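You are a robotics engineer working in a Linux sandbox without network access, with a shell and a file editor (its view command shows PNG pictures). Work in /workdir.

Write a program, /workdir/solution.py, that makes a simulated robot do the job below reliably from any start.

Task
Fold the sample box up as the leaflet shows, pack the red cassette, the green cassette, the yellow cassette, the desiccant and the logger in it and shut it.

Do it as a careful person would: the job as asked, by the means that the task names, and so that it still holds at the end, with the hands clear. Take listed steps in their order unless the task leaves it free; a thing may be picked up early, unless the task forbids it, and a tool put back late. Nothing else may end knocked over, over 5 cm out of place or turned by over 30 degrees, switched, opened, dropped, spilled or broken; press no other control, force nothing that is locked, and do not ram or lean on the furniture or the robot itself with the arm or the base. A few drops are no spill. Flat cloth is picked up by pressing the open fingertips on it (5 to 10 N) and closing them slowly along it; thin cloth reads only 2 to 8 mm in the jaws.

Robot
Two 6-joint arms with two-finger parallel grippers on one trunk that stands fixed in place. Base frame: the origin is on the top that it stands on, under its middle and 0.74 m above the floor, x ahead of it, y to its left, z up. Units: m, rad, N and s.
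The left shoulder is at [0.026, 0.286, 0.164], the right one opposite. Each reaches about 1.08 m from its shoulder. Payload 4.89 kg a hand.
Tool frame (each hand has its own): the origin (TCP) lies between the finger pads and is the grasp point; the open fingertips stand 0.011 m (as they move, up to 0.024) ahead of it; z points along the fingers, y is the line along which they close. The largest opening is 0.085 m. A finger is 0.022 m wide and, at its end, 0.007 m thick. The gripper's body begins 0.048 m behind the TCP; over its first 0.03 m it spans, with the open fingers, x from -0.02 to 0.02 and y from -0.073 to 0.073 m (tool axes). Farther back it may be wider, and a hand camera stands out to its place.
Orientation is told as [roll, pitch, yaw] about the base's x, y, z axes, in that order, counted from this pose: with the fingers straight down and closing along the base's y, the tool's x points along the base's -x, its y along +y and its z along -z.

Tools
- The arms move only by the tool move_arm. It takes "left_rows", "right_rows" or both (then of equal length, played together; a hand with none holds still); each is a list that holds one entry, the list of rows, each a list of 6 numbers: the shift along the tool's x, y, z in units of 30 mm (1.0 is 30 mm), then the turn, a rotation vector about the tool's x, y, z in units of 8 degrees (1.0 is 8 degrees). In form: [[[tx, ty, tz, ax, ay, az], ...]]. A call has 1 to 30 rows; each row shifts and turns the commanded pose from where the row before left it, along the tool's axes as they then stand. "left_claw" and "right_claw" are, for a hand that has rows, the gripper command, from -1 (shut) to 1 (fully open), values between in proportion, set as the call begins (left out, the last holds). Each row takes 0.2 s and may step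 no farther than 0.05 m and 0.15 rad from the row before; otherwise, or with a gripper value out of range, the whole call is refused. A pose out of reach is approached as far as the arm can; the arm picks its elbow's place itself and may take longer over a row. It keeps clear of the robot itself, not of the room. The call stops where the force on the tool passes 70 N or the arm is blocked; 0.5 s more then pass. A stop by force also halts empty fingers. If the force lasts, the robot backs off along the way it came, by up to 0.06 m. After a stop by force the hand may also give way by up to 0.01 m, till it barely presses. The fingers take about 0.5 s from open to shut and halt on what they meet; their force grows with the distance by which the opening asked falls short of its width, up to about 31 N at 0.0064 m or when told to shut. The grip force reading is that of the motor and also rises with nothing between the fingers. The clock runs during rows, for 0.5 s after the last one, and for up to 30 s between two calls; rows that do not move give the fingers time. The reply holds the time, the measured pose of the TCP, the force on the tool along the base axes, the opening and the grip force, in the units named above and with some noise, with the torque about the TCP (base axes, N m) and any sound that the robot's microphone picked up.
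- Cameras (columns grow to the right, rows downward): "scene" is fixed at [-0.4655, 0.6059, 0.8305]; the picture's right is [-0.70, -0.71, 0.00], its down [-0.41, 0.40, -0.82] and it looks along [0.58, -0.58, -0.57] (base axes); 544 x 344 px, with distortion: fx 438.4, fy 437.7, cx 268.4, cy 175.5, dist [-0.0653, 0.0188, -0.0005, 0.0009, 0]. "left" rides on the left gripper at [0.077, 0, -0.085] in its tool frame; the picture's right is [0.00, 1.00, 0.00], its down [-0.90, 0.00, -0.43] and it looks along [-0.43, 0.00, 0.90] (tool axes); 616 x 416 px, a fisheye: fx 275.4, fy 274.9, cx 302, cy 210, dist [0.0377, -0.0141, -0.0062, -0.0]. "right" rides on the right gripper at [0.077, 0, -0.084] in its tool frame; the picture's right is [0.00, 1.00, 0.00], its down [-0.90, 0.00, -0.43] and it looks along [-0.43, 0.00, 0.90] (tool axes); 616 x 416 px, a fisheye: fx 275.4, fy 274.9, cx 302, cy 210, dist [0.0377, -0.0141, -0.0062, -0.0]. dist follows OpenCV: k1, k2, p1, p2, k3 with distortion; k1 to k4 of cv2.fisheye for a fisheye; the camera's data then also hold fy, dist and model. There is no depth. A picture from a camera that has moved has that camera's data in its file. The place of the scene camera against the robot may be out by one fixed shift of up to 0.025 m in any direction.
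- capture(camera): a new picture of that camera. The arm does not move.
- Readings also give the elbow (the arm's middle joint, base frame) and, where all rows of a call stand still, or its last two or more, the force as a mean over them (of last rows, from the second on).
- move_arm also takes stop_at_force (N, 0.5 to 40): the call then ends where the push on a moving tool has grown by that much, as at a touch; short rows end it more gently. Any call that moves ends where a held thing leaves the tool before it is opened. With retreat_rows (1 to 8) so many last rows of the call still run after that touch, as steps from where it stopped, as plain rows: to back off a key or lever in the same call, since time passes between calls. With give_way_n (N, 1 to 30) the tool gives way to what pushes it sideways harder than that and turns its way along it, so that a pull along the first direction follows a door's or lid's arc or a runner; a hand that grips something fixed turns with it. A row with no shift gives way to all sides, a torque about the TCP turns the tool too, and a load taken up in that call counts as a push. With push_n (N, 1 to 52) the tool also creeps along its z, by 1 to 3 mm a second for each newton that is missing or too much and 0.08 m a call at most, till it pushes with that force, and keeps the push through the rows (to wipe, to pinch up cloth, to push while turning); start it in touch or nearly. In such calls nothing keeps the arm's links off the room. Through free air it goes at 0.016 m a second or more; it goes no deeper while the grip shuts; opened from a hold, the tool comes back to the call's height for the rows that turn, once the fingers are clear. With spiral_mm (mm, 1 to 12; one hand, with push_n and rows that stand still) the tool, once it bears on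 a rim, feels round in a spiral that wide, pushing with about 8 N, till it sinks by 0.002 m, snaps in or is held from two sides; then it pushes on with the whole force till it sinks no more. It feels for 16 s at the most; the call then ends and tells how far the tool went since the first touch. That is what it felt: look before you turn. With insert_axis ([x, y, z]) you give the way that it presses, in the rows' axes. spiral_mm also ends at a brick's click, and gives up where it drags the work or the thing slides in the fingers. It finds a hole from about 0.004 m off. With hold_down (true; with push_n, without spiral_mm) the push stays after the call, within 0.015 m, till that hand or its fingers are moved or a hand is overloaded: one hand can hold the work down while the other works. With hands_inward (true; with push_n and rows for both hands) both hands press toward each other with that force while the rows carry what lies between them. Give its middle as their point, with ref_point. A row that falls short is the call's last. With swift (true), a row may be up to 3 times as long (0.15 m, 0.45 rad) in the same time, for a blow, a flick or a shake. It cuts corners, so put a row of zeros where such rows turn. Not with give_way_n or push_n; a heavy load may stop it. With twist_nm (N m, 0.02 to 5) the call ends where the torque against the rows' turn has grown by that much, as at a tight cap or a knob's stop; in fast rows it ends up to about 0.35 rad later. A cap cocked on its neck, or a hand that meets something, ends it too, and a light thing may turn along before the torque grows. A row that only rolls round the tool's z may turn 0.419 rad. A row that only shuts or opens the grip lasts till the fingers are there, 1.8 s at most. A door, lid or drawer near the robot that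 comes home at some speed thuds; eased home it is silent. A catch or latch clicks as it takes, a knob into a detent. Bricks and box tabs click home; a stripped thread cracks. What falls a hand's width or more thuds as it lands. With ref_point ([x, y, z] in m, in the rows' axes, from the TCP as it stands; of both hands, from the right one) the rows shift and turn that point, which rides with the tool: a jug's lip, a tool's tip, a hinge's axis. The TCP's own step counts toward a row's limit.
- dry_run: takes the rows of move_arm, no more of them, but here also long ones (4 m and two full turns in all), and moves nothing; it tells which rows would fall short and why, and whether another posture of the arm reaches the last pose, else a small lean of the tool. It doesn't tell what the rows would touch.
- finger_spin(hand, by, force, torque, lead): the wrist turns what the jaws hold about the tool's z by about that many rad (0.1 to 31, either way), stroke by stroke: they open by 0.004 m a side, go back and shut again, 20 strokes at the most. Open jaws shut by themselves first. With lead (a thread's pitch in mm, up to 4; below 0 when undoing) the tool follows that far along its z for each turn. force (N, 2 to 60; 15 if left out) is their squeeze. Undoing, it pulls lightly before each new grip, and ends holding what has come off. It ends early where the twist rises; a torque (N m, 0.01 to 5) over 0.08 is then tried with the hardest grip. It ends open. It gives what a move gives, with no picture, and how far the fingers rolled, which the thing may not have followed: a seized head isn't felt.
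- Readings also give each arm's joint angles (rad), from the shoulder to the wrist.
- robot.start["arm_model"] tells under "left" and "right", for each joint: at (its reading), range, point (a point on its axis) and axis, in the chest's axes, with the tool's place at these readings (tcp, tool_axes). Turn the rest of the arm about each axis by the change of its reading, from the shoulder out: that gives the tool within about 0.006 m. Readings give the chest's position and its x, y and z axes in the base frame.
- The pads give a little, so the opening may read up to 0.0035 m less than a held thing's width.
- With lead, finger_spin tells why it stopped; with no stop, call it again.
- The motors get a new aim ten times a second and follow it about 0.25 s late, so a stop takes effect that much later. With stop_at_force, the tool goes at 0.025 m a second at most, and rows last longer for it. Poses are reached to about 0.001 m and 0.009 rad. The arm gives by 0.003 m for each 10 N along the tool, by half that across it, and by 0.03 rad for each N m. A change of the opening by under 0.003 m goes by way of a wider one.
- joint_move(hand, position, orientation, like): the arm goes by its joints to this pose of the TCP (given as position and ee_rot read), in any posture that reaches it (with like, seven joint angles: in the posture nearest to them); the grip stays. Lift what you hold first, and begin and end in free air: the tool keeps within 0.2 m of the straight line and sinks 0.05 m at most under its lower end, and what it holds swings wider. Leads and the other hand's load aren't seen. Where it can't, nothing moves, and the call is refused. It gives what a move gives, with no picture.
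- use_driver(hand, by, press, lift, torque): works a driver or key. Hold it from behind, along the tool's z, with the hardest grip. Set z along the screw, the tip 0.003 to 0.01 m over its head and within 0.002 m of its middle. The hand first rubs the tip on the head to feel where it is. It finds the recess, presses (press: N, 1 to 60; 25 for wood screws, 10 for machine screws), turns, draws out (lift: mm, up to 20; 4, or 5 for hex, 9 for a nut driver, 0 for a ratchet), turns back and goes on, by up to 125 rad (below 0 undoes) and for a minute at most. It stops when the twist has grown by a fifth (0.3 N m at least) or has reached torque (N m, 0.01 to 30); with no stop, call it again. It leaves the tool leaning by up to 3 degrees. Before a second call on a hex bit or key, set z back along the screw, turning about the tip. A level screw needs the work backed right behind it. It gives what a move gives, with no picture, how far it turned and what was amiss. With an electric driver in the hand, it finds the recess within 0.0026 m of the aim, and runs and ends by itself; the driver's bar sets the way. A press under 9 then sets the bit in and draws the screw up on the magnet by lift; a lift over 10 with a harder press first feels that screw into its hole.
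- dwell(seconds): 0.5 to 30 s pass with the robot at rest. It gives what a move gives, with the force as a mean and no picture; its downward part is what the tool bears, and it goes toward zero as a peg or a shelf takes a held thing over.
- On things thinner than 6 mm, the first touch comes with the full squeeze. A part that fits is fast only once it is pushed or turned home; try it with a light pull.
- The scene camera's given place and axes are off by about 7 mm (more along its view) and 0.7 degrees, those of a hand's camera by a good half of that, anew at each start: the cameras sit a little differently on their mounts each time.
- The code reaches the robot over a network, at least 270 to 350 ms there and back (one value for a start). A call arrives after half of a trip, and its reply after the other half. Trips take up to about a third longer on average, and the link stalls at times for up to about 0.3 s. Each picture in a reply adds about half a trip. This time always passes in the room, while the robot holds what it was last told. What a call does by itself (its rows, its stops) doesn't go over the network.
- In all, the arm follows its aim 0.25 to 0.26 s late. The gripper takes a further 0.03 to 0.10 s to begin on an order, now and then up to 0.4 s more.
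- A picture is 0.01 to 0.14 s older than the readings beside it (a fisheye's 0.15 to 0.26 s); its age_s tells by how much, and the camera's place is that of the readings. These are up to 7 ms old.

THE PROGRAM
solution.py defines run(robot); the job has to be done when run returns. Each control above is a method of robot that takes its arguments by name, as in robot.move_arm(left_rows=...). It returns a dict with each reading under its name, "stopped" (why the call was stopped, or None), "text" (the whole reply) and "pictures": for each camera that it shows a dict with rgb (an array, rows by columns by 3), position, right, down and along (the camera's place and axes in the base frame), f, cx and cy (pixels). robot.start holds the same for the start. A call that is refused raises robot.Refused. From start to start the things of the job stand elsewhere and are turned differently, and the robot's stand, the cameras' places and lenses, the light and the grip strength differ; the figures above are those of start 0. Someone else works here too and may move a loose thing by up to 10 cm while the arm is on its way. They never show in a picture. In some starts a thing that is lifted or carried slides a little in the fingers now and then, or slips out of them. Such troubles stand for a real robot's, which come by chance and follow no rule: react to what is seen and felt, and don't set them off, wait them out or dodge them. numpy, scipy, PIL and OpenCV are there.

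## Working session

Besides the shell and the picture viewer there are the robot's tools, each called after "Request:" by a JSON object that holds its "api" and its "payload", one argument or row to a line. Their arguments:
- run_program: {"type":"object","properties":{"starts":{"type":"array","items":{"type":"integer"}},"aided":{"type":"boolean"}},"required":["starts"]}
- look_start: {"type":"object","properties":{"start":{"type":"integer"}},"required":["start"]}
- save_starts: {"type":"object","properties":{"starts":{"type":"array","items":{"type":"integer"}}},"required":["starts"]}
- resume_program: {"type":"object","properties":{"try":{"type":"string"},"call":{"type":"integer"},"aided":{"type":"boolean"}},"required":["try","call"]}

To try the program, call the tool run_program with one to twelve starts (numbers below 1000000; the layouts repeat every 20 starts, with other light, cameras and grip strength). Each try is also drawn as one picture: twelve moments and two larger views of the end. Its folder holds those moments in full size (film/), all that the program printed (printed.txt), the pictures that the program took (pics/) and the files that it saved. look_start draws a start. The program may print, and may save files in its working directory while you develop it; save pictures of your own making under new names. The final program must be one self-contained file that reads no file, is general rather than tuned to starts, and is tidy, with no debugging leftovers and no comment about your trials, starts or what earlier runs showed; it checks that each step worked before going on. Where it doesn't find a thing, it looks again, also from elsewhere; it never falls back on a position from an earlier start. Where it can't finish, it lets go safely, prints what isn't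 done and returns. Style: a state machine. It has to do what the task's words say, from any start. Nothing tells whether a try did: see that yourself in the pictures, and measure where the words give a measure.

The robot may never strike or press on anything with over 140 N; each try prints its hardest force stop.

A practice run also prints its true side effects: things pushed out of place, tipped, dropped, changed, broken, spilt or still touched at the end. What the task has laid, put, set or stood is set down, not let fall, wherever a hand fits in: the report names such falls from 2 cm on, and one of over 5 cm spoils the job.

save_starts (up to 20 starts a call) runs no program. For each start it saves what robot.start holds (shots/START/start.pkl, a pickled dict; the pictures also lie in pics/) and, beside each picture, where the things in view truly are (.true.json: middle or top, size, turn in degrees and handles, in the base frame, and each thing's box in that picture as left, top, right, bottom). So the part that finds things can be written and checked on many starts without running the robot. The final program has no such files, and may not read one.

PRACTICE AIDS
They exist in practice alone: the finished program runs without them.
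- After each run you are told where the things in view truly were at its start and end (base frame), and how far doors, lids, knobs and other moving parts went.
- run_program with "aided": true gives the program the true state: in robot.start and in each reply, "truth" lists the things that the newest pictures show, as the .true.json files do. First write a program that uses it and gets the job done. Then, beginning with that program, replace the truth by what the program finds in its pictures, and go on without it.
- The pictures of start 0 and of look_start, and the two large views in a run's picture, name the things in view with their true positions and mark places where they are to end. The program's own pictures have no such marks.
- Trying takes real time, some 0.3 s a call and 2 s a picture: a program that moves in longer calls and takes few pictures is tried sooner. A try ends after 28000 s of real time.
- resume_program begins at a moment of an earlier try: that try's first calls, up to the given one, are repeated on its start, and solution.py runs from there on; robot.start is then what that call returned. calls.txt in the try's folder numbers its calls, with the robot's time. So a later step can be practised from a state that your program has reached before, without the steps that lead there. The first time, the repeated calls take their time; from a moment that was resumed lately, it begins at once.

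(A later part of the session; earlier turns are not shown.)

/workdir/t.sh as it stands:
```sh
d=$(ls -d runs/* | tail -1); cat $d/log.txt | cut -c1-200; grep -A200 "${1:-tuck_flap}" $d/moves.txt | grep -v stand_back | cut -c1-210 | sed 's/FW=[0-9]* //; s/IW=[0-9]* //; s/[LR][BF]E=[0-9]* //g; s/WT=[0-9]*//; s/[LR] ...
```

```bash
cd /workdir && sh t.sh 'let_go' | cut -c1-150 | head -75
```

```text
== shut #0 t=1076 BW=3 FL=58 FW=89 IW=88 LBE=87 LS=90 LW=92 LID=-1 WT=92
  #5 read_box (176,101,0) err -1.1 0.7 0.2   WT=84/92
  #9 glance (175,103,0) err -0.3 0.4 -0.1   WT=84/92
  #33 lower_lid (176,105,0) err -0.8 0.9 0.1 gape=27.2  WT=84/90
  #59 read_box (176,120,1) err -1.0 0.3 -0.1 gape=85.0  WT=84/90 FL=80/58
!! TROUBLE shut #59 the lid has not stayed shut
  #66 read_box (176,120,1) err -1.2 0.4 -0.2 gape=85.0  WT=84/90
== shut #66 t=1211 BW=50 FL=58 FW=89 LBE=88 LS=90 LW=92 LID=45 RW=92 WT=90
  #71 read_box (176,120,1) err -1.2 0.8 -0.3 gape=85.0  WT=84/90
  #76 glance (175,106,0) err -0.0 -1.7 -0.3 gape=85.0  WT=84/90
  #89 lower_lid (174,115,0) err -0.8 0.0 0.8 gape=28.7  LID=61/68
  #115 read_box (174,116,0) err -0.8 1.6 0.4 gape=1.2 
END #115 BW=87 FL=87 FW=89 IW=90 LS=90 LW=91 LID=92 RS=89 WT=89 cpu 3
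#60 let_go l 94.4 83.7 189.4 F 0 0 0 o85.4  | B(176,120,1) BW=50 FL=58 LID=45 
#61 let_go r 89.3 -215.9 201.1 F 0 -1 0 o85.1  | B(176,120,1) BW=50 FL=58 LID=45 
== shut
#72 shut.pinch_front l 75.1 84.6 88.3 F 0 0 0 o39.5  | B(176,120,1) FL=58 LID=45 
#73 pinch_front.feel_to l 45.7 85.6 32.8 F 0 1 -1 o39.5  | B(176,120,1) BW=50 FL=58 LID=45 
#74 shut.pinch_front l 44.9 83.6 31.4 F 0 0 0 o9.5  | B(176,122,1) BW=50 FL=58 LID=45 
#75 pinch_front.slide l 45.1 84.0 31.3 F 0 0 0 o9.5  | B(175,106,0) BW=48 FL=58 LID=44 
#77 shut.raise_back_wall r 25.7 -159.7 44.9 F 1 0 0 o0.3  | B(175,106,0) BW=48 LID=44 
#78 raise_back_wall.gently r 25.4 -133.0 44.4 F 0 0 0 o0.3  | B(175,106,0) BW=50 LID=44 
#79 raise_back_wall.gently r 25.5 -115.4 53.4 F 0 0 0 o0.3  | B(175,107,0) BW=67 LID=45 
#80 raise_back_wall.gently r 25.6 -102.6 58.4 F 1 -2 0 o0.3  | B(175,107,0) BW=77 LID=46 
#81 raise_back_wall.gently r 25.4 -94.9 65.3 F 0 -1 1 o0.3  | B(175,107,0) BW=79 LID=49 
#82 shut.lower_lid l 46.0 83.1 33.0 F 0 0 0 o40.7  | B(175,107,0) BW=79 LID=49 
#83 shut.lower_lid l 74.5 82.9 84.1 F 0 0 0 o40.7  | B(175,107,0) BW=79 LID=49 
#84 shut.lower_lid l 70.9 139.0 151.4 F 0 0 0 o0.3  | B(175,107,0) BW=78 FL=58 LID=50 
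#85 lower_lid.gently r -5.2 -27.4 135.9 F 0 0 0 o0.3  | B(174,115,0) BW=76 FL=58 LID=58 
#86 lower_lid.gently r -0.3 -19.0 116.5 F 0 0 1 o0.3  | B(174,115,0) BW=82 FL=58 LID=60 
#87 lower_lid.gently r 1.7 -15.9 106.5 F 0 0 1 o0.3  | B(174,115,0) BW=83 FL=58 LID=64 
#88 lower_lid.gently r 1.5 -11.0 97.9 F 0 0 1 o0.3  | B(174,115,0) BW=84 FL=58 LID=68 
#90 shut.bend_flap l 23.0 95.2 128.8 F 0 0 0 o0.3  | B(174,115,0) BW=84 FL=58 LID=68 
#91 bend_flap.gently l 23.1 85.5 118.0 F 0 1 0 o0.3  | B(174,115,0) BW=84 FL=58 LID=68 
#92 shut.bend_flap r 1.1 -25.7 112.4 F 0 0 0 o0.3  | B(174,115,0) BW=84 FL=58 LID=67 
#93 shut.bend_flap r 26.4 -123.5 37.9 F 0 0 -1 o0.3  | B(174,115,0) BW=84 FL=59 LID=67 
#94 tuck_flap.gently r 24.4 -103.0 38.0 F 0 -2 0 o0.3  | B(174,118,1) BW=84 FL=66 LID=66 
#95 tuck_flap.gently l 23.6 79.2 114.4 F 0 0 1 o0.3  | B(174,118,0) BW=84 FL=77 LID=66 
#96 tuck_flap.gently l 24.2 77.5 107.5 F 1 2 1 o0.3  | B(174,118,0) BW=84 FL=86 LID=67 
#97 tuck_flap.gently l 23.9 76.0 95.2 F 1 0 1 o0.3  | B(174,118,0) BW=84 FL=97 LID=70 
#98 tuck_flap.gently l 24.1 77.7 85.0 F -1 2 0 o0.3  | B(174,117,0) BW=85 FL=101 LID=73 
#99 tuck_flap.gently l 23.5 80.6 73.3 F -1 3 0 o0.3  | B(174,117,0) BW=86 FL=100 LID=76 
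#100 tuck_flap.gently l 24.7 82.1 64.6 F 0 2 1 o0.3  | B(174,116,1) BW=86 FL=100 LID=79 
#101 tuck_flap.gently l 24.5 83.3 59.3 F 0 2 0 o0.3  | B(174,116,1) BW=86 FL=99 LID=81 
#102 tuck_flap.gently l 24.5 83.8 55.3 F 1 1 0 o0.3  | B(174,116,1) BW=86 FL=98 LID=82 
#103 shut.tuck_flap l 24.7 95.5 56.1 F 1 -1 0 o0.3  | B(174,117,1) BW=86 FL=92 LID=82 
#104 shut.tuck_flap l 24.1 105.8 66.1 F 0 0 -1 o0.3  | B(174,117,1) BW=86 FL=92 LID=82 
#105 shut.tuck_flap l 24.9 60.6 111.5 F 0 1 0 o0.3  | B(174,117,1) BW=86 FL=92 LID=82 
#106 shut.tuck_flap l 24.0 61.9 56.5 F 1 0 0 o0.3  | B(174,116,0) BW=87 FL=87 LID=92 
#107 tuck_flap.wait l 24.0 61.9 56.6 F -1 -1 0 o0.3  | B(174,116,0) BW=87 FL=87 LID=92 
#108 shut.tuck_flap r 27.1 -119.5 38.1 F 0 0 0 o0.3  | B(174,116,0) BW=87 FL=87 LID=92 
#109 shut.tuck_flap l 23.1 61.7 86.8 F 0 0 1 o0.3  | B(174,116,0) BW=87 FL=87 LID=92 
#110 shut.wait l 23.1 61.7 86.8 F 0 0 0 o0.3  | B(174,116,0) BW=87 FL=87 LID=92 
```

```bash
cd /workdir && cat src/*.py > solution.py && cp solution.py sol_087.py && python dev/mock.py 2>&1 | tail -5; python -m pyflakes solution.py 2>&1 | head; awk 'length>160' solution.py | wc -l; diff src_079/g_states.py src/g_states.py | head -90
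```

```text
clear_the_way 0 0; square_the_blank 14 30; fold_left_side 31 65; check_folds 44 108; fold_right_side 49 117; check_folds 73 181; fold_back_ears 78 193; check_folds 100 251; fold_front_ears 105 260; check_folds 117 297; raise_front_wall 122 306; check_folds 136 348; roll_front_wall 141 357; press_tabs 162 408; crease_back_wall 172 427; fold_left_wing 202 506; check_folds 225 570; fold_right_wing 230 579; check_folds 244 624; fold_flap 249 635; check_folds 271 689; pack 276 698; pack 290 729; pack 305 763; pack 318 791; pack 331 818; pack 356 870; check_packing 356 870; shut 360 877; gape 365 886; gape 365 886; lid_end 365 886; gape 365 886; pinch_front 365 886; start_lid 368 893; raise_back_wall 378 922; lid_end 378 922; gape 378 922; lower_lid 384 938; bend_flap 392 953; tuck_flap 396 961; gape 397 964; gape 397 964; gape 397 964; gape 397 964; gape 397 964; gape 397 964; gape 397 964; gape 397 964; gape 418 1012; stand_clear 418 1012; The box is folded, packed and shut.
419 1013.8000000000002
python3.13: No module named pyflakes
0
2a3,5
> SHUT_STATION = np.array([0.175, 0.105, 0.])
> SHUT_GAPE, AJAR_GAPE = 4, 22
> TUCK_X = 0.025
34a38
>         self.let_go(0.32)
37c41
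<     def let_go(self):
---
>     def let_go(self, height=0.2):
46c50
<                 arms.shift(hand, UP * max(0.2 - arms.pose(hand)[0][2], 0.01), step=0.015, still=2)
---
>                 arms.shift(hand, UP * max(height - arms.pose(hand)[0][2], 0.01), step=0.015, still=2)
387a392,400
>     def gape(self):
>         """By how many degrees the lid stands open."""
>         return 180 - self.box['back wall'] - self.box['lid']
> 
>     def lid_end(self):
>         """How far the lid's end is from the back wall's crease, and at what angle above the table."""
>         out, up = polar(WALL, self.box['back wall']) + polar(LID_LENGTH, 180 - self.gape())
>         return np.hypot(out, up), np.degrees(np.arctan2(up, out))
> 
390,391d402
<         if self.box['lid'] > 84 and self.box['back wall'] > 80:
<             return 'stand_clear'
393,397c404,417
<         self.bring_to(0.175, 0.105, -0.03, 0.012)
<         self.pinch_front()
<         if self.box['back wall'] < 20:
<             self.start_lid()
<         self.raise_lid()
---
>         if self.gape() < SHUT_GAPE:
>             return 'stand_clear'
>         if self.gape() < AJAR_GAPE:
>             self.reach_for_flap()
>         else:
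>             flat = self.lid_end()[1] < 20
>             if flat:
>                 self.bring_to(*SHUT_STATION[:2], -0.03, 0.012)
>             self.pinch_front()
>             if flat:
>                 self.start_lid()
>             self.raise_back_wall()
>             self.lower_lid()
>             self.bend_flap()
399c419
<         self.box.update({'back wall': 89., 'lid': 91., 'flap': 88.})
---
>         self.box.update({'back wall': 88., 'lid': 92., 'flap': 88.})
401,402c421,422
<         self.look({'lid': 90, 'back wall': 89})
<         require(self.box['lid'] > 84 and self.box['back wall'] > 80, 'the lid has not stayed shut')
---
>         self.look({name: self.box[name] for name in self.working})
>         require(self.gape() < SHUT_GAPE, 'the lid has not stayed shut')
410c430
<         arms, axes = self.arms, attitude(0, 30)
---
>         arms, axes, point = self.arms, attitude(0, 30), [0.045, EAR_Y, 0.03]
412c432
<         self.feel_to('left', self.at('left', [0.045, EAR_Y, 0.03], axes, opening=0))
---
>         self.feel_to('left', self.at('left', point, axes, opening=0))
414a435,436
>         if np.linalg.norm(self.in_box(SHUT_STATION)) > 0.012:
>             self.slide('left', point, axes, SHUT_STATION, 0.005)
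429c451
<         self.box['back wall'] = 29.
---
>         self.box.update({'back wall': 29., 'lid': 0.})
431,432c453,460
<     def raise_lid(self):
<         """Push the back wall up by way of the lid, and the lid on over the box."""
---
>     def behind_lid(self, angle):
>         part = min(angle / 60, 1)
>         axes = upright('right', 12 - 12 * part, -15 * part)
>         Y, z = polar(0.14 - 0.03 * part, 90 - angle) + polar(CARD / 2, 180 - angle) + [-END_Y, WALL]
>         return self.at('right', [0, Y, z], axes, leading_corner(axes, [0, -1, 0]))
> 
>     def raise_back_wall(self):
>         """Push the back wall up by way of the lid; once that is creased, by their hinge, or the wings land on the ears."""
434a463,464
>         reach, elevation = self.lid_end()
>         first = np.clip(elevation - 14, 15, 70)
437,443c467
<             return place(*(polar(-END_Y - FLAP_Y, angle) + [gap, -0.022]))
```

Request:
{"api": "run_program", "payload": {
  "starts": [100,101,102,103,104,105,106,107,108,109,110,111]
}}

```text
start 100: the program ran to its end; ended at 1263 s after 534 calls; force stops 0; side effects: none; picture: runs/087_start100/film.png
truly, at the start (base frame, m): sample box middle [0.178, -0.197, 0.002], turned 173.0 degrees; red cassette middle [0.149, 0.048, 0.016], turned -90.0 degrees; sample box inside top [0.178, -0.199, 0.003], turned 173.0 degrees; green cassette middle [0.262, 0.117, 0.016], turned -131.0 degrees; yellow cassette middle [0.533, 0.096, 0.016], turned 31.0 degrees; desiccant middle [0.209, 0.038, 0.015], turned 30.0 degrees; logger middle [0.324, 0.231, 0.01], turned -144.0 degrees; weighing dish middle [0.529, 0.275, 0.012], turned -95.0 degrees; salt pot middle [0.409, 0.115, 0.03], turned -79.0 degrees; leaflet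 middle [0.459, -0.342, 0.133], turned -88.0 degrees; spare beaker middle [0.468, -0.005, 0.048], turned -93.0 degrees; sample box left side middle [0.284, -0.209, 0.002], turned to 0.0 degrees (shut 90.0, open 0.0); sample box left front ear middle [0.297, -0.098, 0.002], turned to -0.0 degrees (shut 90.0, open 0.0); sample box left back ear middle [0.271, -0.32, 0.002], turned to 0.0 degrees (shut 90.0, open 0.0)
truly, at the end (base frame, m): sample box wall top middle [0.173, 0.189, 0.052], turned to 90.5 degrees (shut 90.0, open 0.0); sample box lid middle [0.174, 0.098, 0.051], turned to 93.1 degrees (shut 90.0, open 0.0); sample box lid flap middle [0.173, 0.181, 0.029], turned to 86.6 degrees (shut 90.0, open 0.0); sample box left lid wing middle [0.251, 0.102, 0.031], turned to 92.3 degrees (shut 90.0, open 0.0); sample box front wall middle [0.173, 0.192, 0.027], turned to 89.4 degrees (shut 90.0, open 0.0); sample box inner wall middle [0.173, 0.185, 0.027], turned to 88.7 degrees (shut 90.0, open 0.0); sample box left side middle [0.256, 0.106, 0.027], turned to 89.6 degrees (shut 90.0, open 0.0); sample box back wall middle [0.175, 0.018, 0.027], turned to 87.5 degrees (shut 90.0, open 0.0); salt pot middle [0.409, 0.115, 0.03], turned -79.0 degrees; sample box right lid wing middle [0.098, 0.1, 0.031], turned to 92.9 degrees (shut 90.0, open 0.0); spare beaker middle [0.468, -0.005, 0.048], turned -93.0 degrees; sample box right side middle [0.093, 0.104, 0.027], turned to 89.3 degrees (shut 90.0, open 0.0); leaflet middle [0.459, -0.342, 0.133], turned -88.0 degrees; weighing dish middle [0.529, 0.275, 0.012], turned -95.0 degrees
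truly, parts that move: sample box left side turns from 90 (shut) to 0 (open) degrees: 0 at the start, 0 to 128.5 on the way, 89.6 at the end; sample box left front ear turns from 90 (shut) to 0 (open) degrees: -0 at the start, -0 to 161.9 on the way, 89.6 at the end; sample box left back ear turns from 90 (shut) to 0 (open) degrees: 0 at the start, 0 to 162.2 on the way, 89.4 at the end; sample box front wall turns from 90 (shut) to 0 (open) degrees: -0 at the start, -0 to 90.5 on the way, 89.4 at the end; sample box wall top turns from 90 (shut) to 0 (open) degrees: -0 at the start, -0.5 to 98.2 on the way, 90.5 at the end; sample box inner wall turns from 90 (shut) to 0 (open) degrees: 0 at the start, -0.2 to 108.9 on the way, 88.7 at the end; sample box right front ear turns from 90 (shut) to 0 (open) degrees: -0 at the start, -0 to 162.7 on the way, 89.6 at the end; sample box right side turns from 90 (shut) to 0 (open) degrees: 0 at the start, 0 to 128.9 on the way, 89.3 at the end
The box is folded, packed and shut.

start 101: the program ran to its end; ended at 1256 s after 520 calls; force stops 0; side effects: none; picture: runs/087_start101/film.png
truly, at the start (base frame, m): sample box middle [0.104, -0.228, 0.002], turned -178.0 degrees; red cassette middle [0.287, 0.042, 0.016], turned 123.0 degrees; sample box inside top [0.104, -0.23, 0.003], turned -178.0 degrees; green cassette middle [0.532, 0.114, 0.016], turned -6.0 degrees; yellow cassette middle [0.54, 0.029, 0.016], turned 153.0 degrees; desiccant middle [0.445, 0.213, 0.015], turned -14.0 degrees; logger middle [0.331, 0.227, 0.01], turned -66.0 degrees; weighing dish middle [0.529, 0.225, 0.012], turned -95.0 degrees; spare beaker middle [0.468, -0.055, 0.048], turned -93.0 degrees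; salt pot middle [0.409, 0.065, 0.03], turned -79.0 degrees; leaflet middle [0.391, -0.446, 0.133], turned -92.0 degrees; sample box left side middle [0.211, -0.224, 0.002], turned to 0.0 degrees (shut 90.0, open 0.0); sample box left back ear middle [0.215, -0.335, 0.002], turned to 0.0 degrees (shut 90.0, open 0.0); sample box left front ear middle [0.206, -0.112, 0.002], turned to -0.0 degrees (shut 90.0, open 0.0)
truly, at the end (base frame, m): sample box inside top [0.176, 0.105, 0.003], turned -179.0 degrees; sample box wall top middle [0.175, 0.191, 0.052], turned to 89.9 degrees (shut 90.0, open 0.0); sample box lid middle [0.176, 0.1, 0.051], turned to 93.1 degrees (shut 90.0, open 0.0); sample box left lid wing middle [0.252, 0.104, 0.031], turned to 92.3 degrees (shut 90.0, open 0.0); sample box lid flap middle [0.175, 0.182, 0.029], turned to 86.6 degrees (shut 90.0, open 0.0); sample box front wall middle [0.175, 0.194, 0.027], turned to 89.4 degrees (shut 90.0, open 0.0); sample box inner wall middle [0.175, 0.187, 0.027], turned to 89.3 degrees (shut 90.0, open 0.0); sample box left side middle [0.257, 0.108, 0.027], turned to 89.8 degrees (shut 90.0, open 0.0); sample box back wall middle [0.176, 0.019, 0.027], turned to 87.5 degrees (shut 90.0, open 0.0); spare beaker middle [0.468, -0.055, 0.048], turned -93.0 degrees; sample box right lid wing middle [0.1, 0.102, 0.031], turned to 93.0 degrees (shut 90.0, open 0.0); salt pot middle [0.409, 0.065, 0.03], turned -79.0 degrees; sample box right side middle [0.094, 0.106, 0.027], turned to 89.5 degrees (shut 90.0, open 0.0); weighing dish middle [0.529, 0.225, 0.012], turned -95.0 degrees; leaflet middle [0.391, -0.446, 0.133], turned -92.0 degrees
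truly, parts that move: sample box left side turns from 90 (shut) to 0 (open) degrees: 0 at the start, 0 to 132.7 on the way, 89.8 at the end; sample box left back ear turns from 90 (shut) to 0 (open) degrees: 0 at the start, 0 to 164.2 on the way, 89.4 at the end; sample box left front ear turns from 90 (shut) to 0 (open) degrees: -0 at the start, -0 to 163 on the way, 89.6 at the end; sample box front wall turns from 90 (shut) to 0 (open) degrees: -0 at the start, -0 to 90.5 on the way, 89.4 at the end; sample box wall top turns from 90 (shut) to 0 (open) degrees: -0 at the start, -0 to 98 on the way, 89.9 at the end; sample box inner wall turns from 90 (shut) to 0 (open) degrees: 0 at the start, 0 to 108 on the way, 89.3 at the end; sample box right front ear turns from 90 (shut) to 0 (open) degrees: -0 at the start, -0 to 166.1 on the way, 89.6 at the end; sample box right side turns from 90 (shut) to 0 (open) degrees: 0 at the start, 0 to 129.8 on the way, 89.5 at the end
The box is folded, packed and shut.

start 102: the program ran to its end; ended at 1354 s after 570 calls; force stops 0; side effects: none; picture: runs/087_start102/film.png
truly, at the start (base frame, m): sample box middle [0.162, -0.084, 0.002], turned -180.0 degrees; red cassette middle [0.579, 0.253, 0.016], turned 159.0 degrees; sample box inside top [0.162, -0.086, 0.003], turned -180.0 degrees; green cassette middle [0.603, 0.17, 0.016], turned -23.0 degrees; yellow cassette middle [0.258, 0.168, 0.016], turned -113.0 degrees; desiccant middle [0.336, -0.142, 0.015], turned -75.0 degrees; logger middle [0.449, 0.304, 0.01], turned 104.0 degrees; leaflet middle [0.514, -0.252, 0.133], turned -87.0 degrees; weighing dish middle [0.579, 0.375, 0.012], turned -95.0 degrees; spare beaker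 middle [0.518, 0.095, 0.048], turned -93.0 degrees; salt pot middle [0.459, 0.215, 0.03], turned -79.0 degrees; sample box left side middle [0.269, -0.083, 0.002], turned to 0.0 degrees (shut 90.0, open 0.0); sample box left back ear middle [0.27, -0.194, 0.002], turned to 0.0 degrees (shut 90.0, open 0.0); sample box left front ear middle [0.268, 0.029, 0.002], turned to -0.0 degrees (shut 90.0, open 0.0); sample box left lid wing middle [0.26, -0.305, 0.002], turned to 0.0 degrees (shut 90.0, open 0.0)
truly, at the end (base frame, m): sample box wall top middle [0.174, 0.187, 0.052], turned to 91.1 degrees (shut 90.0, open 0.0); sample box lid middle [0.174, 0.096, 0.051], turned to 92.7 degrees (shut 90.0, open 0.0); sample box lid flap middle [0.174, 0.178, 0.03], turned to 87.0 degrees (shut 90.0, open 0.0); sample box left lid wing middle [0.25, 0.099, 0.032], turned to 91.9 degrees (shut 90.0, open 0.0); sample box front wall middle [0.174, 0.19, 0.027], turned to 89.4 degrees (shut 90.0, open 0.0); sample box inner wall middle [0.174, 0.183, 0.027], turned to 88.1 degrees (shut 90.0, open 0.0); sample box left side middle [0.255, 0.103, 0.027], turned to 89.7 degrees (shut 90.0, open 0.0); sample box back wall middle [0.174, 0.015, 0.027], turned to 87.5 degrees (shut 90.0, open 0.0); salt pot middle [0.459, 0.215, 0.03], turned -79.0 degrees; sample box right side middle [0.092, 0.103, 0.027], turned to 89.4 degrees (shut 90.0, open 0.0); leaflet middle [0.514, -0.252, 0.133], turned -87.0 degrees; spare beaker middle [0.518, 0.095, 0.048], turned -93.0 degrees
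truly, parts that move: sample box left side turns from 90 (shut) to 0 (open) degrees: 0 at the start, 0 to 130 on the way, 89.7 at the end; sample box left back ear turns from 90 (shut) to 0 (open) degrees: 0 at the start, 0 to 165.7 on the way, 89.4 at the end; sample box left front ear turns from 90 (shut) to 0 (open) degrees: -0 at the start, -0 to 165.7 on the way, 89.6 at the end; sample box left lid wing turns from 90 (shut) to 0 (open) degrees: 0 at the start, 0 to 157.4 on the way, 91.9 at the end; sample box back wall turns from 90 (shut) to 0 (open) degrees: -0 at the start, -0.1 to 90.5 on the way, 87.5 at the end; sample box inner wall turns from 90 (shut) to 0 (open) degrees: 0 at the start, -1.6 to 109.4 on the way, 88.1 at the end; sample box wall top turns from 90 (shut) to 0 (open) degrees: -0 at the start, -0 to 98.3 on the way, 91.1 at the end; sample box right side turns from 90 (shut) to 0 (open) degrees: 0 at the start, 0 to 127.1 on the way, 89.4 at the end
The box is folded, packed and shut.

start 103: the program ran to its end; ended at 1243 s after 523 calls; force stops 0; side effects: none; picture: runs/087_start103/film.png
truly, at the start (base frame, m): sample box middle [0.064, -0.205, 0.002], turned -155.0 degrees; red cassette middle [0.364, 0.279, 0.016], turned 63.0 degrees; sample box inside top [0.065, -0.206, 0.003], turned -155.0 degrees; green cassette middle [0.541, 0.096, 0.016], turned 143.0 degrees; yellow cassette middle [0.27, -0.067, 0.016], turned -111.0 degrees; desiccant middle [0.362, 0.21, 0.015], turned -169.0 degrees; logger middle [0.095, 0.057, 0.01], turned -163.0 degrees; leaflet middle [0.449, -0.354, 0.133], turned -98.0 degrees; spare beaker middle [0.468, -0.055, 0.048], turned -93.0 degrees; weighing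 dish middle [0.529, 0.225, 0.012], turned -95.0 degrees; salt pot middle [0.409, 0.065, 0.03], turned -79.0 degrees; sample box left back ear middle [0.208, -0.261, 0.002], turned to 0.0 degrees (shut 90.0, open 0.0); sample box left lid wing middle [0.245, -0.365, 0.002], turned to 0.0 degrees (shut 90.0, open 0.0); sample box left side middle [0.161, -0.16, 0.002], turned to -0.0 degrees (shut 90.0, open 0.0); sample box left front ear middle [0.114, -0.058, 0.002], turned to -0.0 degrees (shut 90.0, open 0.0); sample box back wall middle [0.111, -0.306, 0.002], turned to -0.0 degrees (shut 90.0, open 0.0)
truly, at the end (base frame, m): sample box wall top middle [0.175, 0.188, 0.051], turned to 91.1 degrees (shut 90.0, open 0.0); sample box lid middle [0.176, 0.098, 0.051], turned to 92.9 degrees (shut 90.0, open 0.0); sample box lid flap middle [0.175, 0.18, 0.03], turned to 86.8 degrees (shut 90.0, open 0.0); sample box left lid wing middle [0.252, 0.101, 0.032], turned to 93.6 degrees (shut 90.0, open 0.0); sample box front wall middle [0.175, 0.191, 0.027], turned to 89.4 degrees (shut 90.0, open 0.0); sample box inner wall middle [0.175, 0.184, 0.027], turned to 88.0 degrees (shut 90.0, open 0.0); sample box left side middle [0.258, 0.105, 0.027], turned to 89.4 degrees (shut 90.0, open 0.0); sample box back wall middle [0.177, 0.017, 0.027], turned to 87.5 degrees (shut 90.0, open 0.0); spare beaker middle [0.468, -0.055, 0.048], turned -93.0 degrees; sample box right lid wing middle [0.099, 0.1, 0.031], turned to 90.1 degrees (shut 90.0, open 0.0); salt pot middle [0.409, 0.065, 0.03], turned -79.0 degrees; sample box right side middle [0.095, 0.104, 0.027], turned to 90.2 degrees (shut 90.0, open 0.0); leaflet middle [0.449, -0.354, 0.133], turned -98.0 degrees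; weighing dish middle [0.529, 0.225, 0.012], turned -95.0 degrees
truly, parts that move: sample box left back ear turns from 90 (shut) to 0 (open) degrees: 0 at the start, 0 to 163.2 on the way, 89.4 at the end; sample box left lid wing turns from 90 (shut) to 0 (open) degrees: 0 at the start, 0 to 160.4 on the way, 93.6 at the end; sample box left side turns from 90 (shut) to 0 (open) degrees: -0 at the start, -0 to 130.4 on the way, 89.4 at the end; sample box left front ear turns from 90 (shut) to 0 (open) degrees: -0 at the start, -0 to 161.7 on the way, 89.6 at the end; sample box back wall turns from 90 (shut) to 0 (open) degrees: -0 at the start, -0.1 to 90.5 on the way, 87.5 at the end; sample box front wall turns from 90 (shut) to 0 (open) degrees: -0 at the start, -0 to 94.1 on the way, 89.4 at the end; sample box wall top turns from 90 (shut) to 0 (open) degrees: -0 at the start, -1.3 to 99 on the way, 91.1 at the end; sample box inner wall turns from 90 (shut) to 0 (open) degrees: 0 at the start, -1.2 to 110.3 on the way, 88 at the end
The box is folded, packed and shut.

start 104: the program ran to its end; ended at 1220 s after 523 calls; force stops 0; side effects: none; picture: runs/087_start104/film.png
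truly, at the start (base frame, m): sample box middle [0.066, -0.204, 0.002], turned 135.0 degrees; red cassette middle [0.115, 0.13, 0.016], turned -46.0 degrees; sample box inside top [0.065, -0.206, 0.003], turned 135.0 degrees; green cassette middle [0.396, 0.325, 0.016], turned -2.0 degrees; yellow cassette middle [0.235, 0.053, 0.016], turned 36.0 degrees; desiccant middle [0.243, -0.073, 0.015], turned 76.0 degrees; logger middle [0.203, 0.183, 0.01], turned 169.0 degrees; salt pot middle [0.359, 0.165, 0.03], turned -79.0 degrees; leaflet middle [0.405, -0.261, 0.133], turned -83.0 degrees; spare beaker middle [0.418, 0.045, 0.048], turned -93.0 degrees; weighing dish middle [0.479, 0.325, 0.012], turned -95.0 degrees; sample box left front ear middle [0.221, -0.199, 0.002], turned to -0.0 degrees (shut 90.0, open 0.0); sample box inner wall middle [0.184, -0.085, 0.002], turned to -0.0 degrees (shut 90.0, open 0.0); sample box wall top middle [0.165, -0.105, 0.002], turned to -0.0 degrees (shut 90.0, open 0.0); sample box front wall middle [0.145, -0.125, 0.002], turned to -0.0 degrees (shut 90.0, open 0.0); sample box left side middle [0.142, -0.279, 0.002], turned to -0.0 degrees (shut 90.0, open 0.0)
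truly, at the end (base frame, m): sample box middle [0.175, 0.106, 0.002], turned -180.0 degrees; sample box wall top middle [0.174, 0.189, 0.052], turned to 90.0 degrees (shut 90.0, open 0.0); sample box lid middle [0.175, 0.098, 0.051], turned to 92.9 degrees (shut 90.0, open 0.0); sample box lid flap middle [0.174, 0.181, 0.03], turned to 86.8 degrees (shut 90.0, open 0.0); sample box left lid wing middle [0.251, 0.102, 0.032], turned to 91.5 degrees (shut 90.0, open 0.0); sample box front wall middle [0.174, 0.192, 0.027], turned to 89.4 degrees (shut 90.0, open 0.0); sample box inner wall middle [0.174, 0.185, 0.027], turned to 89.2 degrees (shut 90.0, open 0.0); sample box left side middle [0.256, 0.106, 0.027], turned to 89.7 degrees (shut 90.0, open 0.0); salt pot middle [0.359, 0.165, 0.03], turned -79.0 degrees; leaflet middle [0.407, -0.26, 0.133], turned -83.0 degrees; sample box back wall middle [0.175, 0.018, 0.027], turned to 87.5 degrees (shut 90.0, open 0.0); spare beaker middle [0.418, 0.045, 0.048], turned -93.0 degrees; sample box right lid wing middle [0.098, 0.101, 0.032], turned to 91.3 degrees (shut 90.0, open 0.0); sample box right side middle [0.093, 0.105, 0.027], turned to 89.3 degrees (shut 90.0, open 0.0); weighing dish middle [0.479, 0.325, 0.012], turned -95.0 degrees
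truly, parts that move: sample box left front ear turns from 90 (shut) to 0 (open) degrees: -0 at the start, -0.1 to 163.3 on the way, 89.6 at the end; sample box inner wall turns from 90 (shut) to 0 (open) degrees: -0 at the start, -0 to 109.6 on the way, 89.2 at the end; sample box wall top turns from 90 (shut) to 0 (open) degrees: -0 at the start, -0 to 98.3 on the way, 90 at the end; sample box front wall turns from 90 (shut) to 0 (open) degrees: -0 at the start, -0.1 to 90.5 on the way, 89.4 at the end; sample box left side turns from 90 (shut) to 0 (open) degrees: -0 at the start, -0 to 129.1 on the way, 89.7 at the end; sample box right front ear turns from 90 (shut) to 0 (open) degrees: -0 at the start, -0 to 162.6 on the way, 89.6 at the end; sample box right side turns from 90 (shut) to 0 (open) degrees: 0 at the start, 0 to 127.9 on the way, 89.3 at the end; sample box back wall turns from 90 (shut) to 0 (open) degrees: -0 at the start, -0.2 to 90.5 on the way, 87.5 at the end
The box is folded, packed and shut.

start 105: the program ran to its end; ended at 1222 s after 510 calls; force stops 0; side effects: none; picture: runs/087_start105/film.png
truly, at the start (base frame, m): sample box middle [0.081, -0.169, 0.002], turned -168.0 degrees; red cassette middle [0.284, -0.01, 0.016], turned -62.0 degrees; sample box inside top [0.081, -0.17, 0.003], turned -168.0 degrees; green cassette middle [0.214, 0.284, 0.016], turned 166.0 degrees; yellow cassette middle [0.249, 0.138, 0.016], turned 109.0 degrees; desiccant middle [0.325, 0.304, 0.015], turned 77.0 degrees; logger middle [0.456, 0.255, 0.01], turned 86.0 degrees; spare beaker middle [0.468, 0.045, 0.048], turned -93.0 degrees; weighing dish middle [0.529, 0.325, 0.012], turned -95.0 degrees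; salt pot middle [0.409, 0.165, 0.03], turned -79.0 degrees; leaflet middle [0.404, -0.357, 0.133], turned -96.0 degrees
truly, at the end (base frame, m): sample box middle [0.175, 0.109, 0.002], turned 180.0 degrees; sample box wall top middle [0.176, 0.192, 0.052], turned to 87.9 degrees (shut 90.0, open 0.0); sample box lid flap middle [0.176, 0.184, 0.031], turned to 87.1 degrees (shut 90.0, open 0.0); sample box lid middle [0.175, 0.102, 0.051], turned to 92.6 degrees (shut 90.0, open 0.0); sample box left lid wing middle [0.25, 0.105, 0.032], turned to 95.3 degrees (shut 90.0, open 0.0); sample box front wall middle [0.176, 0.196, 0.027], turned to 89.4 degrees (shut 90.0, open 0.0); sample box inner wall middle [0.176, 0.189, 0.027], turned to 91.2 degrees (shut 90.0, open 0.0); sample box left side middle [0.257, 0.109, 0.027], turned to 89.7 degrees (shut 90.0, open 0.0); sample box back wall middle [0.175, 0.021, 0.027], turned to 87.5 degrees (shut 90.0, open 0.0); salt pot middle [0.409, 0.165, 0.03], turned -79.0 degrees; sample box right lid wing middle [0.099, 0.105, 0.032], turned to 93.4 degrees (shut 90.0, open 0.0); sample box right side middle [0.094, 0.109, 0.027], turned to 90.5 degrees (shut 90.0, open 0.0); spare beaker middle [0.468, 0.045, 0.048], turned -93.0 degrees; leaflet middle [0.404, -0.357, 0.133], turned -96.0 degrees; weighing dish middle [0.529, 0.325, 0.012], turned -95.0 degrees
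truly, parts that move: sample box left side turns from 90 (shut) to 0 (open) degrees: 0 at the start, 0 to 127.6 on the way, 89.7 at the end; sample box left back ear turns from 90 (shut) to 0 (open) degrees: 0 at the start, 0 to 162.5 on the way, 89.4 at the end; sample box left front ear turns from 90 (shut) to 0 (open) degrees: -0 at the start, -0 to 160.6 on the way, 89.6 at the end; sample box back wall turns from 90 (shut) to 0 (open) degrees: -0 at the start, -0.7 to 90.5 on the way, 87.5 at the end; sample box front wall turns from 90 (shut) to 0 (open) degrees: -0 at the start, -0 to 91.3 on the way, 89.4 at the end; sample box left lid wing turns from 90 (shut) to 0 (open) degrees: 0 at the start, 0 to 162.9 on the way, 95.3 at the end; sample box wall top turns from 90 (shut) to 0 (open) degrees: -0 at the start, -0 to 98.7 on the way, 87.9 at the end; sample box inner wall turns from 90 (shut) to 0 (open) degrees: 0 at the start, 0 to 108.9 on the way, 91.2 at the end
The box is folded, packed and shut.

start 106: the program ran to its end; ended at 1305 s after 551 calls; force stops 0; side effects: none; picture: runs/087_start106/film.png
truly, at the start (base frame, m): sample box middle [0.204, -0.178, 0.002], turned 179.0 degrees; red cassette middle [0.38, -0.075, 0.016], turned 38.0 degrees; sample box inside top [0.204, -0.18, 0.003], turned 179.0 degrees; green cassette middle [0.573, 0.102, 0.016], turned 92.0 degrees; yellow cassette middle [0.341, 0.034, 0.016], turned 37.0 degrees; desiccant middle [0.226, 0.145, 0.015], turned -10.0 degrees; logger middle [0.345, 0.146, 0.01], turned 6.0 degrees; leaflet middle [0.511, -0.349, 0.133], turned -84.0 degrees; weighing dish middle [0.579, 0.275, 0.012], turned -95.0 degrees; salt pot middle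 [0.459, 0.115, 0.03], turned -79.0 degrees; sample box left back ear middle [0.308, -0.292, 0.002], turned to 0.0 degrees (shut 90.0, open 0.0); sample box left side middle [0.311, -0.181, 0.002], turned to 0.0 degrees (shut 90.0, open 0.0); spare beaker middle [0.518, -0.005, 0.048], turned -93.0 degrees; sample box left lid wing middle [0.296, -0.402, 0.002], turned to 0.0 degrees (shut 90.0, open 0.0); sample box left front ear middle [0.313, -0.068, 0.002], turned to -0.0 degrees (shut 90.0, open 0.0); sample box back wall middle [0.202, -0.29, 0.002], turned to -0.0 degrees (shut 90.0, open 0.0)
truly, at the end (base frame, m): sample box middle [0.175, 0.111, 0.002], turned -180.0 degrees; sample box wall top middle [0.175, 0.194, 0.052], turned to 84.5 degrees (shut 90.0, open 0.0); sample box lid middle [0.175, 0.103, 0.051], turned to 92.6 degrees (shut 90.0, open 0.0); sample box left lid wing middle [0.251, 0.107, 0.032], turned to 94.2 degrees (shut 90.0, open 0.0); sample box lid flap middle [0.175, 0.186, 0.031], turned to 87.1 degrees (shut 90.0, open 0.0); sample box left side middle [0.257, 0.111, 0.027], turned to 89.4 degrees (shut 90.0, open 0.0); sample box inner wall middle [0.175, 0.19, 0.028], turned to 94.6 degrees (shut 90.0, open 0.0); sample box front wall middle [0.175, 0.197, 0.027], turned to 89.4 degrees (shut 90.0, open 0.0); sample box back wall middle [0.175, 0.023, 0.027], turned to 87.5 degrees (shut 90.0, open 0.0); sample box right lid wing middle [0.099, 0.106, 0.032], turned to 91.4 degrees (shut 90.0, open 0.0); sample box right side middle [0.094, 0.11, 0.027], turned to 90.1 degrees (shut 90.0, open 0.0); salt pot middle [0.459, 0.115, 0.03], turned -79.0 degrees; spare beaker middle [0.518, -0.005, 0.048], turned -93.0 degrees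; leaflet middle [0.511, -0.349, 0.133], turned -84.0 degrees; weighing dish middle [0.579, 0.275, 0.012], turned -95.0 degrees
truly, parts that move: sample box left back ear turns from 90 (shut) to 0 (open) degrees: 0 at the start, 0 to 163.6 on the way, 89.4 at the end; sample box left side turns from 90 (shut) to 0 (open) degrees: 0 at the start, 0 to 131.1 on the way, 89.4 at the end; sample box left lid wing turns from 90 (shut) to 0 (open) degrees: 0 at the start, 0 to 161.8 on the way, 94.2 at the end; sample box left front ear turns from 90 (shut) to 0 (open) degrees: -0 at the start, -0 to 160.9 on the way, 89.6 at the end; sample box back wall turns from 90 (shut) to 0 (open) degrees: -0 at the start, -0.1 to 90.5 on the way, 87.5 at the end; sample box front wall turns from 90 (shut) to 0 (open) degrees: -0 at the start, -0 to 90.5 on the way, 89.4 at the end; sample box wall top turns from 90 (shut) to 0 (open) degrees: -0 at the start, -0.8 to 98 on the way, 84.5 at the end; sample box inner wall turns from 90 (shut) to 0 (open) degrees: 0 at the start, -0.6 to 109.5 on the way, 94.6 at the end
pack: stopped in row 17 (left hand): the held thing left the tool; the commanded pose is now the measured one
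The box is folded, packed and shut.

start 107: the program ran to its end; ended at 1242 s after 526 calls; force stops 0; side effects: none; picture: runs/087_start107/film.png
truly, at the start (base frame, m): sample box middle [0.178, -0.228, 0.002], turned 173.0 degrees; red cassette middle [0.364, 0.276, 0.016], turned -160.0 degrees; sample box inside top [0.177, -0.23, 0.003], turned 173.0 degrees; green cassette middle [0.198, 0.09, 0.016], turned -166.0 degrees; yellow cassette middle [0.156, 0.221, 0.016], turned -150.0 degrees; desiccant middle [0.427, -0.124, 0.015], turned -119.0 degrees; logger middle [0.539, 0.094, 0.01], turned -51.0 degrees; weighing dish middle [0.579, 0.275, 0.012], turned -95.0 degrees; spare beaker middle [0.518, -0.005, 0.048], turned -93.0 degrees; salt pot middle [0.459, 0.115, 0.03], turned -79.0 degrees; leaflet middle [0.458, -0.387, 0.133], turned -99.0 degrees; sample box left front ear middle [0.296, -0.129, 0.002], turned to -0.0 degrees (shut 90.0, open 0.0); sample box left side middle [0.284, -0.241, 0.002], turned to 0.0 degrees (shut 90.0, open 0.0); sample box front wall middle [0.19, -0.117, 0.002], turned to -0.0 degrees (shut 90.0, open 0.0); sample box wall top middle [0.194, -0.089, 0.002], turned to -0.0 degrees (shut 90.0, open 0.0); sample box inner wall middle [0.197, -0.061, 0.002], turned to 0.0 degrees (shut 90.0, open 0.0)
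truly, at the end (base frame, m): sample box middle [0.175, 0.105, 0.002], turned -179.0 degrees; sample box wall top middle [0.174, 0.189, 0.052], turned to 89.2 degrees (shut 90.0, open 0.0); sample box lid middle [0.175, 0.098, 0.051], turned to 92.6 degrees (shut 90.0, open 0.0); sample box lid flap middle [0.174, 0.181, 0.031], turned to 87.1 degrees (shut 90.0, open 0.0); sample box left lid wing middle [0.251, 0.102, 0.032], turned to 93.4 degrees (shut 90.0, open 0.0); sample box front wall middle [0.174, 0.192, 0.027], turned to 89.4 degrees (shut 90.0, open 0.0); sample box inner wall middle [0.174, 0.185, 0.027], turned to 90.0 degrees (shut 90.0, open 0.0); sample box left side middle [0.256, 0.106, 0.027], turned to 89.4 degrees (shut 90.0, open 0.0); sample box back wall middle [0.176, 0.018, 0.027], turned to 87.5 degrees (shut 90.0, open 0.0); sample box right lid wing middle [0.099, 0.101, 0.032], turned to 92.3 degrees (shut 90.0, open 0.0); sample box right side middle [0.093, 0.105, 0.027], turned to 89.3 degrees (shut 90.0, open 0.0); salt pot middle [0.459, 0.115, 0.03], turned -79.0 degrees; spare beaker middle [0.518, -0.005, 0.048], turned -93.0 degrees; leaflet middle [0.458, -0.387, 0.133], turned -99.0 degrees; weighing dish middle [0.579, 0.275, 0.012], turned -95.0 degrees
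truly, parts that move: sample box left front ear turns from 90 (shut) to 0 (open) degrees: -0 at the start, -0.1 to 162.9 on the way, 89.6 at the end; sample box left side turns from 90 (shut) to 0 (open) degrees: 0 at the start, 0 to 132.2 on the way, 89.4 at the end; sample box front wall turns from 90 (shut) to 0 (open) degrees: -0 at the start, -0.1 to 90.5 on the way, 89.4 at the end; sample box wall top turns from 90 (shut) to 0 (open) degrees: -0 at the start, -0 to 98.1 on the way, 89.2 at the end; sample box inner wall turns from 90 (shut) to 0 (open) degrees: 0 at the start, 0 to 108.9 on the way, 90 at the end; sample box right front ear turns from 90 (shut) to 0 (open) degrees: -0 at the start, -0 to 165.1 on the way, 89.6 at the end; sample box left back ear turns from 90 (shut) to 0 (open) degrees: 0 at the start, 0 to 164.6 on the way, 89.4 at the end; sample box right side turns from 90 (shut) to 0 (open) degrees: 0 at the start, 0 to 128.6 on the way, 89.3 at the end
The box is folded, packed and shut.

start 108: the program ran to its end; ended at 1329 s after 566 calls; force stops 0; side effects: none; picture: runs/087_start108/film.png
truly, at the start (base frame, m): sample box middle [0.102, -0.197, 0.002], turned 147.0 degrees; red cassette middle [0.184, 0.078, 0.016], turned 101.0 degrees; sample box inside top [0.101, -0.199, 0.003], turned 147.0 degrees; green cassette middle [0.499, -0.081, 0.016], turned 1.0 degrees; yellow cassette middle [0.249, 0.035, 0.016], turned -70.0 degrees; desiccant middle [0.344, 0.053, 0.015], turned -1.0 degrees; logger middle [0.217, 0.262, 0.01], turned -44.0 degrees; leaflet middle [0.427, -0.352, 0.133], turned -81.0 degrees; spare beaker middle [0.468, -0.005, 0.048], turned -93.0 degrees; salt pot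 middle [0.409, 0.115, 0.03], turned -79.0 degrees; weighing dish middle [0.529, 0.275, 0.012], turned -95.0 degrees; sample box left front ear middle [0.252, -0.16, 0.002], turned to -0.0 degrees (shut 90.0, open 0.0)
truly, at the end (base frame, m): sample box middle [0.173, 0.102, 0.002], turned -180.0 degrees; sample box wall top middle [0.173, 0.185, 0.052], turned to 88.1 degrees (shut 90.0, open 0.0); sample box lid flap middle [0.173, 0.177, 0.031], turned to 87.0 degrees (shut 90.0, open 0.0); sample box lid middle [0.173, 0.094, 0.051], turned to 92.7 degrees (shut 90.0, open 0.0); sample box left lid wing middle [0.249, 0.098, 0.032], turned to 93.0 degrees (shut 90.0, open 0.0); sample box front wall middle [0.173, 0.188, 0.027], turned to 89.4 degrees (shut 90.0, open 0.0); sample box inner wall middle [0.173, 0.181, 0.027], turned to 91.1 degrees (shut 90.0, open 0.0); sample box left side middle [0.255, 0.102, 0.027], turned to 89.4 degrees (shut 90.0, open 0.0); sample box back wall middle [0.174, 0.014, 0.027], turned to 87.5 degrees (shut 90.0, open 0.0); salt pot middle [0.409, 0.115, 0.03], turned -79.0 degrees; sample box right lid wing middle [0.097, 0.097, 0.032], turned to 91.9 degrees (shut 90.0, open 0.0); spare beaker middle [0.468, -0.005, 0.048], turned -93.0 degrees; sample box right side middle [0.092, 0.101, 0.027], turned to 90.4 degrees (shut 90.0, open 0.0); leaflet middle [0.427, -0.352, 0.133], turned -81.0 degrees; weighing dish middle [0.529, 0.275, 0.012], turned -95.0 degrees
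truly, parts that move: sample box left front ear turns from 90 (shut) to 0 (open) degrees: -0 at the start, -0 to 162.7 on the way, 89.6 at the end; sample box wall top turns from 90 (shut) to 0 (open) degrees: -0 at the start, -0 to 98.5 on the way, 88.1 at the end; sample box inner wall turns from 90 (shut) to 0 (open) degrees: -0 at the start, -0 to 110.2 on the way, 91.1 at the end; sample box front wall turns from 90 (shut) to 0 (open) degrees: -0 at the start, -0 to 90.5 on the way, 89.4 at the end; sample box left side turns from 90 (shut) to 0 (open) degrees: -0 at the start, -0 to 130.6 on the way, 89.4 at the end; sample box right front ear turns from 90 (shut) to 0 (open) degrees: -0 at the start, -0 to 164.5 on the way, 89.6 at the end; sample box right side turns from 90 (shut) to 0 (open) degrees: 0 at the start, 0 to 128.2 on the way, 90.4 at the end; sample box back wall turns from 90 (shut) to 0 (open) degrees: -0 at the start, -0.1 to 90.5 on the way, 87.5 at the end
pack: stopped in row 20 (left hand): the held thing left the tool; the commanded pose is now the measured one
The box is folded, packed and shut.

start 109: the program ran to its end; ended at 1184 s after 494 calls; force stops 0; side effects: none; picture: runs/087_start109/film.png
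truly, at the start (base frame, m): sample box middle [0.145, -0.22, 0.002], turned 149.0 degrees; red cassette middle [0.35, 0.124, 0.016], turned -92.0 degrees; sample box inside top [0.145, -0.221, 0.003], turned 149.0 degrees; green cassette middle [0.596, 0.092, 0.016], turned 143.0 degrees; yellow cassette middle [0.147, 0.195, 0.016], turned 81.0 degrees; desiccant middle [0.315, 0.053, 0.015], turned -166.0 degrees; logger middle [0.482, 0.265, 0.01], turned 132.0 degrees; leaflet middle [0.439, -0.299, 0.133], turned -97.0 degrees; spare beaker middle [0.518, -0.005, 0.048], turned -93.0 degrees; weighing dish middle [0.579, 0.275, 0.012], turned -95.0 degrees; salt pot middle [0.459, 0.115, 0.03], turned -79.0 degrees; sample box left front ear middle [0.295, -0.179, 0.002], turned to -0.0 degrees (shut 90.0, open 0.0); sample box left side middle [0.237, -0.275, 0.002], turned to -0.0 degrees (shut 90.0, open 0.0); sample box inner wall middle [0.232, -0.076, 0.002], turned to -0.0 degrees (shut 90.0, open 0.0); sample box wall top middle [0.218, -0.1, 0.002], turned to -0.0 degrees (shut 90.0, open 0.0); sample box front wall middle [0.203, -0.124, 0.002], turned to -0.0 degrees (shut 90.0, open 0.0)
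truly, at the end (base frame, m): sample box middle [0.175, 0.104, 0.002], turned -180.0 degrees; sample box wall top middle [0.175, 0.188, 0.052], turned to 88.0 degrees (shut 90.0, open 0.0); sample box lid middle [0.175, 0.097, 0.051], turned to 92.6 degrees (shut 90.0, open 0.0); sample box lid flap middle [0.175, 0.179, 0.031], turned to 87.0 degrees (shut 90.0, open 0.0); sample box left lid wing middle [0.251, 0.101, 0.032], turned to 91.9 degrees (shut 90.0, open 0.0); sample box front wall middle [0.175, 0.191, 0.027], turned to 89.4 degrees (shut 90.0, open 0.0); sample box inner wall middle [0.175, 0.184, 0.027], turned to 91.1 degrees (shut 90.0, open 0.0); sample box left side middle [0.257, 0.105, 0.027], turned to 89.3 degrees (shut 90.0, open 0.0); sample box back wall middle [0.176, 0.016, 0.027], turned to 87.5 degrees (shut 90.0, open 0.0); leaflet middle [0.439, -0.299, 0.133], turned -97.0 degrees; sample box right side middle [0.094, 0.104, 0.027], turned to 90.3 degrees (shut 90.0, open 0.0); salt pot middle [0.459, 0.115, 0.03], turned -79.0 degrees; spare beaker middle [0.518, -0.005, 0.048], turned -93.0 degrees; weighing dish middle [0.579, 0.275, 0.012], turned -95.0 degrees
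truly, parts that move: sample box left front ear turns from 90 (shut) to 0 (open) degrees: -0 at the start, -0 to 161.4 on the way, 89.6 at the end; sample box left side turns from 90 (shut) to 0 (open) degrees: -0 at the start, -0 to 129.9 on the way, 89.3 at the end; sample box inner wall turns from 90 (shut) to 0 (open) degrees: -0 at the start, -0 to 109.7 on the way, 91.1 at the end; sample box wall top turns from 90 (shut) to 0 (open) degrees: -0 at the start, -0 to 98.9 on the way, 88 at the end; sample box front wall turns from 90 (shut) to 0 (open) degrees: -0 at the start, -0.3 to 90.5 on the way, 89.4 at the end; sample box right front ear turns from 90 (shut) to 0 (open) degrees: -0 at the start, -0 to 164.3 on the way, 89.6 at the end; sample box right side turns from 90 (shut) to 0 (open) degrees: 0 at the start, 0 to 130.1 on the way, 90.3 at the end; sample box back wall turns from 90 (shut) to 0 (open) degrees: -0 at the start, -0.3 to 90.5 on the way, 87.5 at the end
The box is folded, packed and shut.

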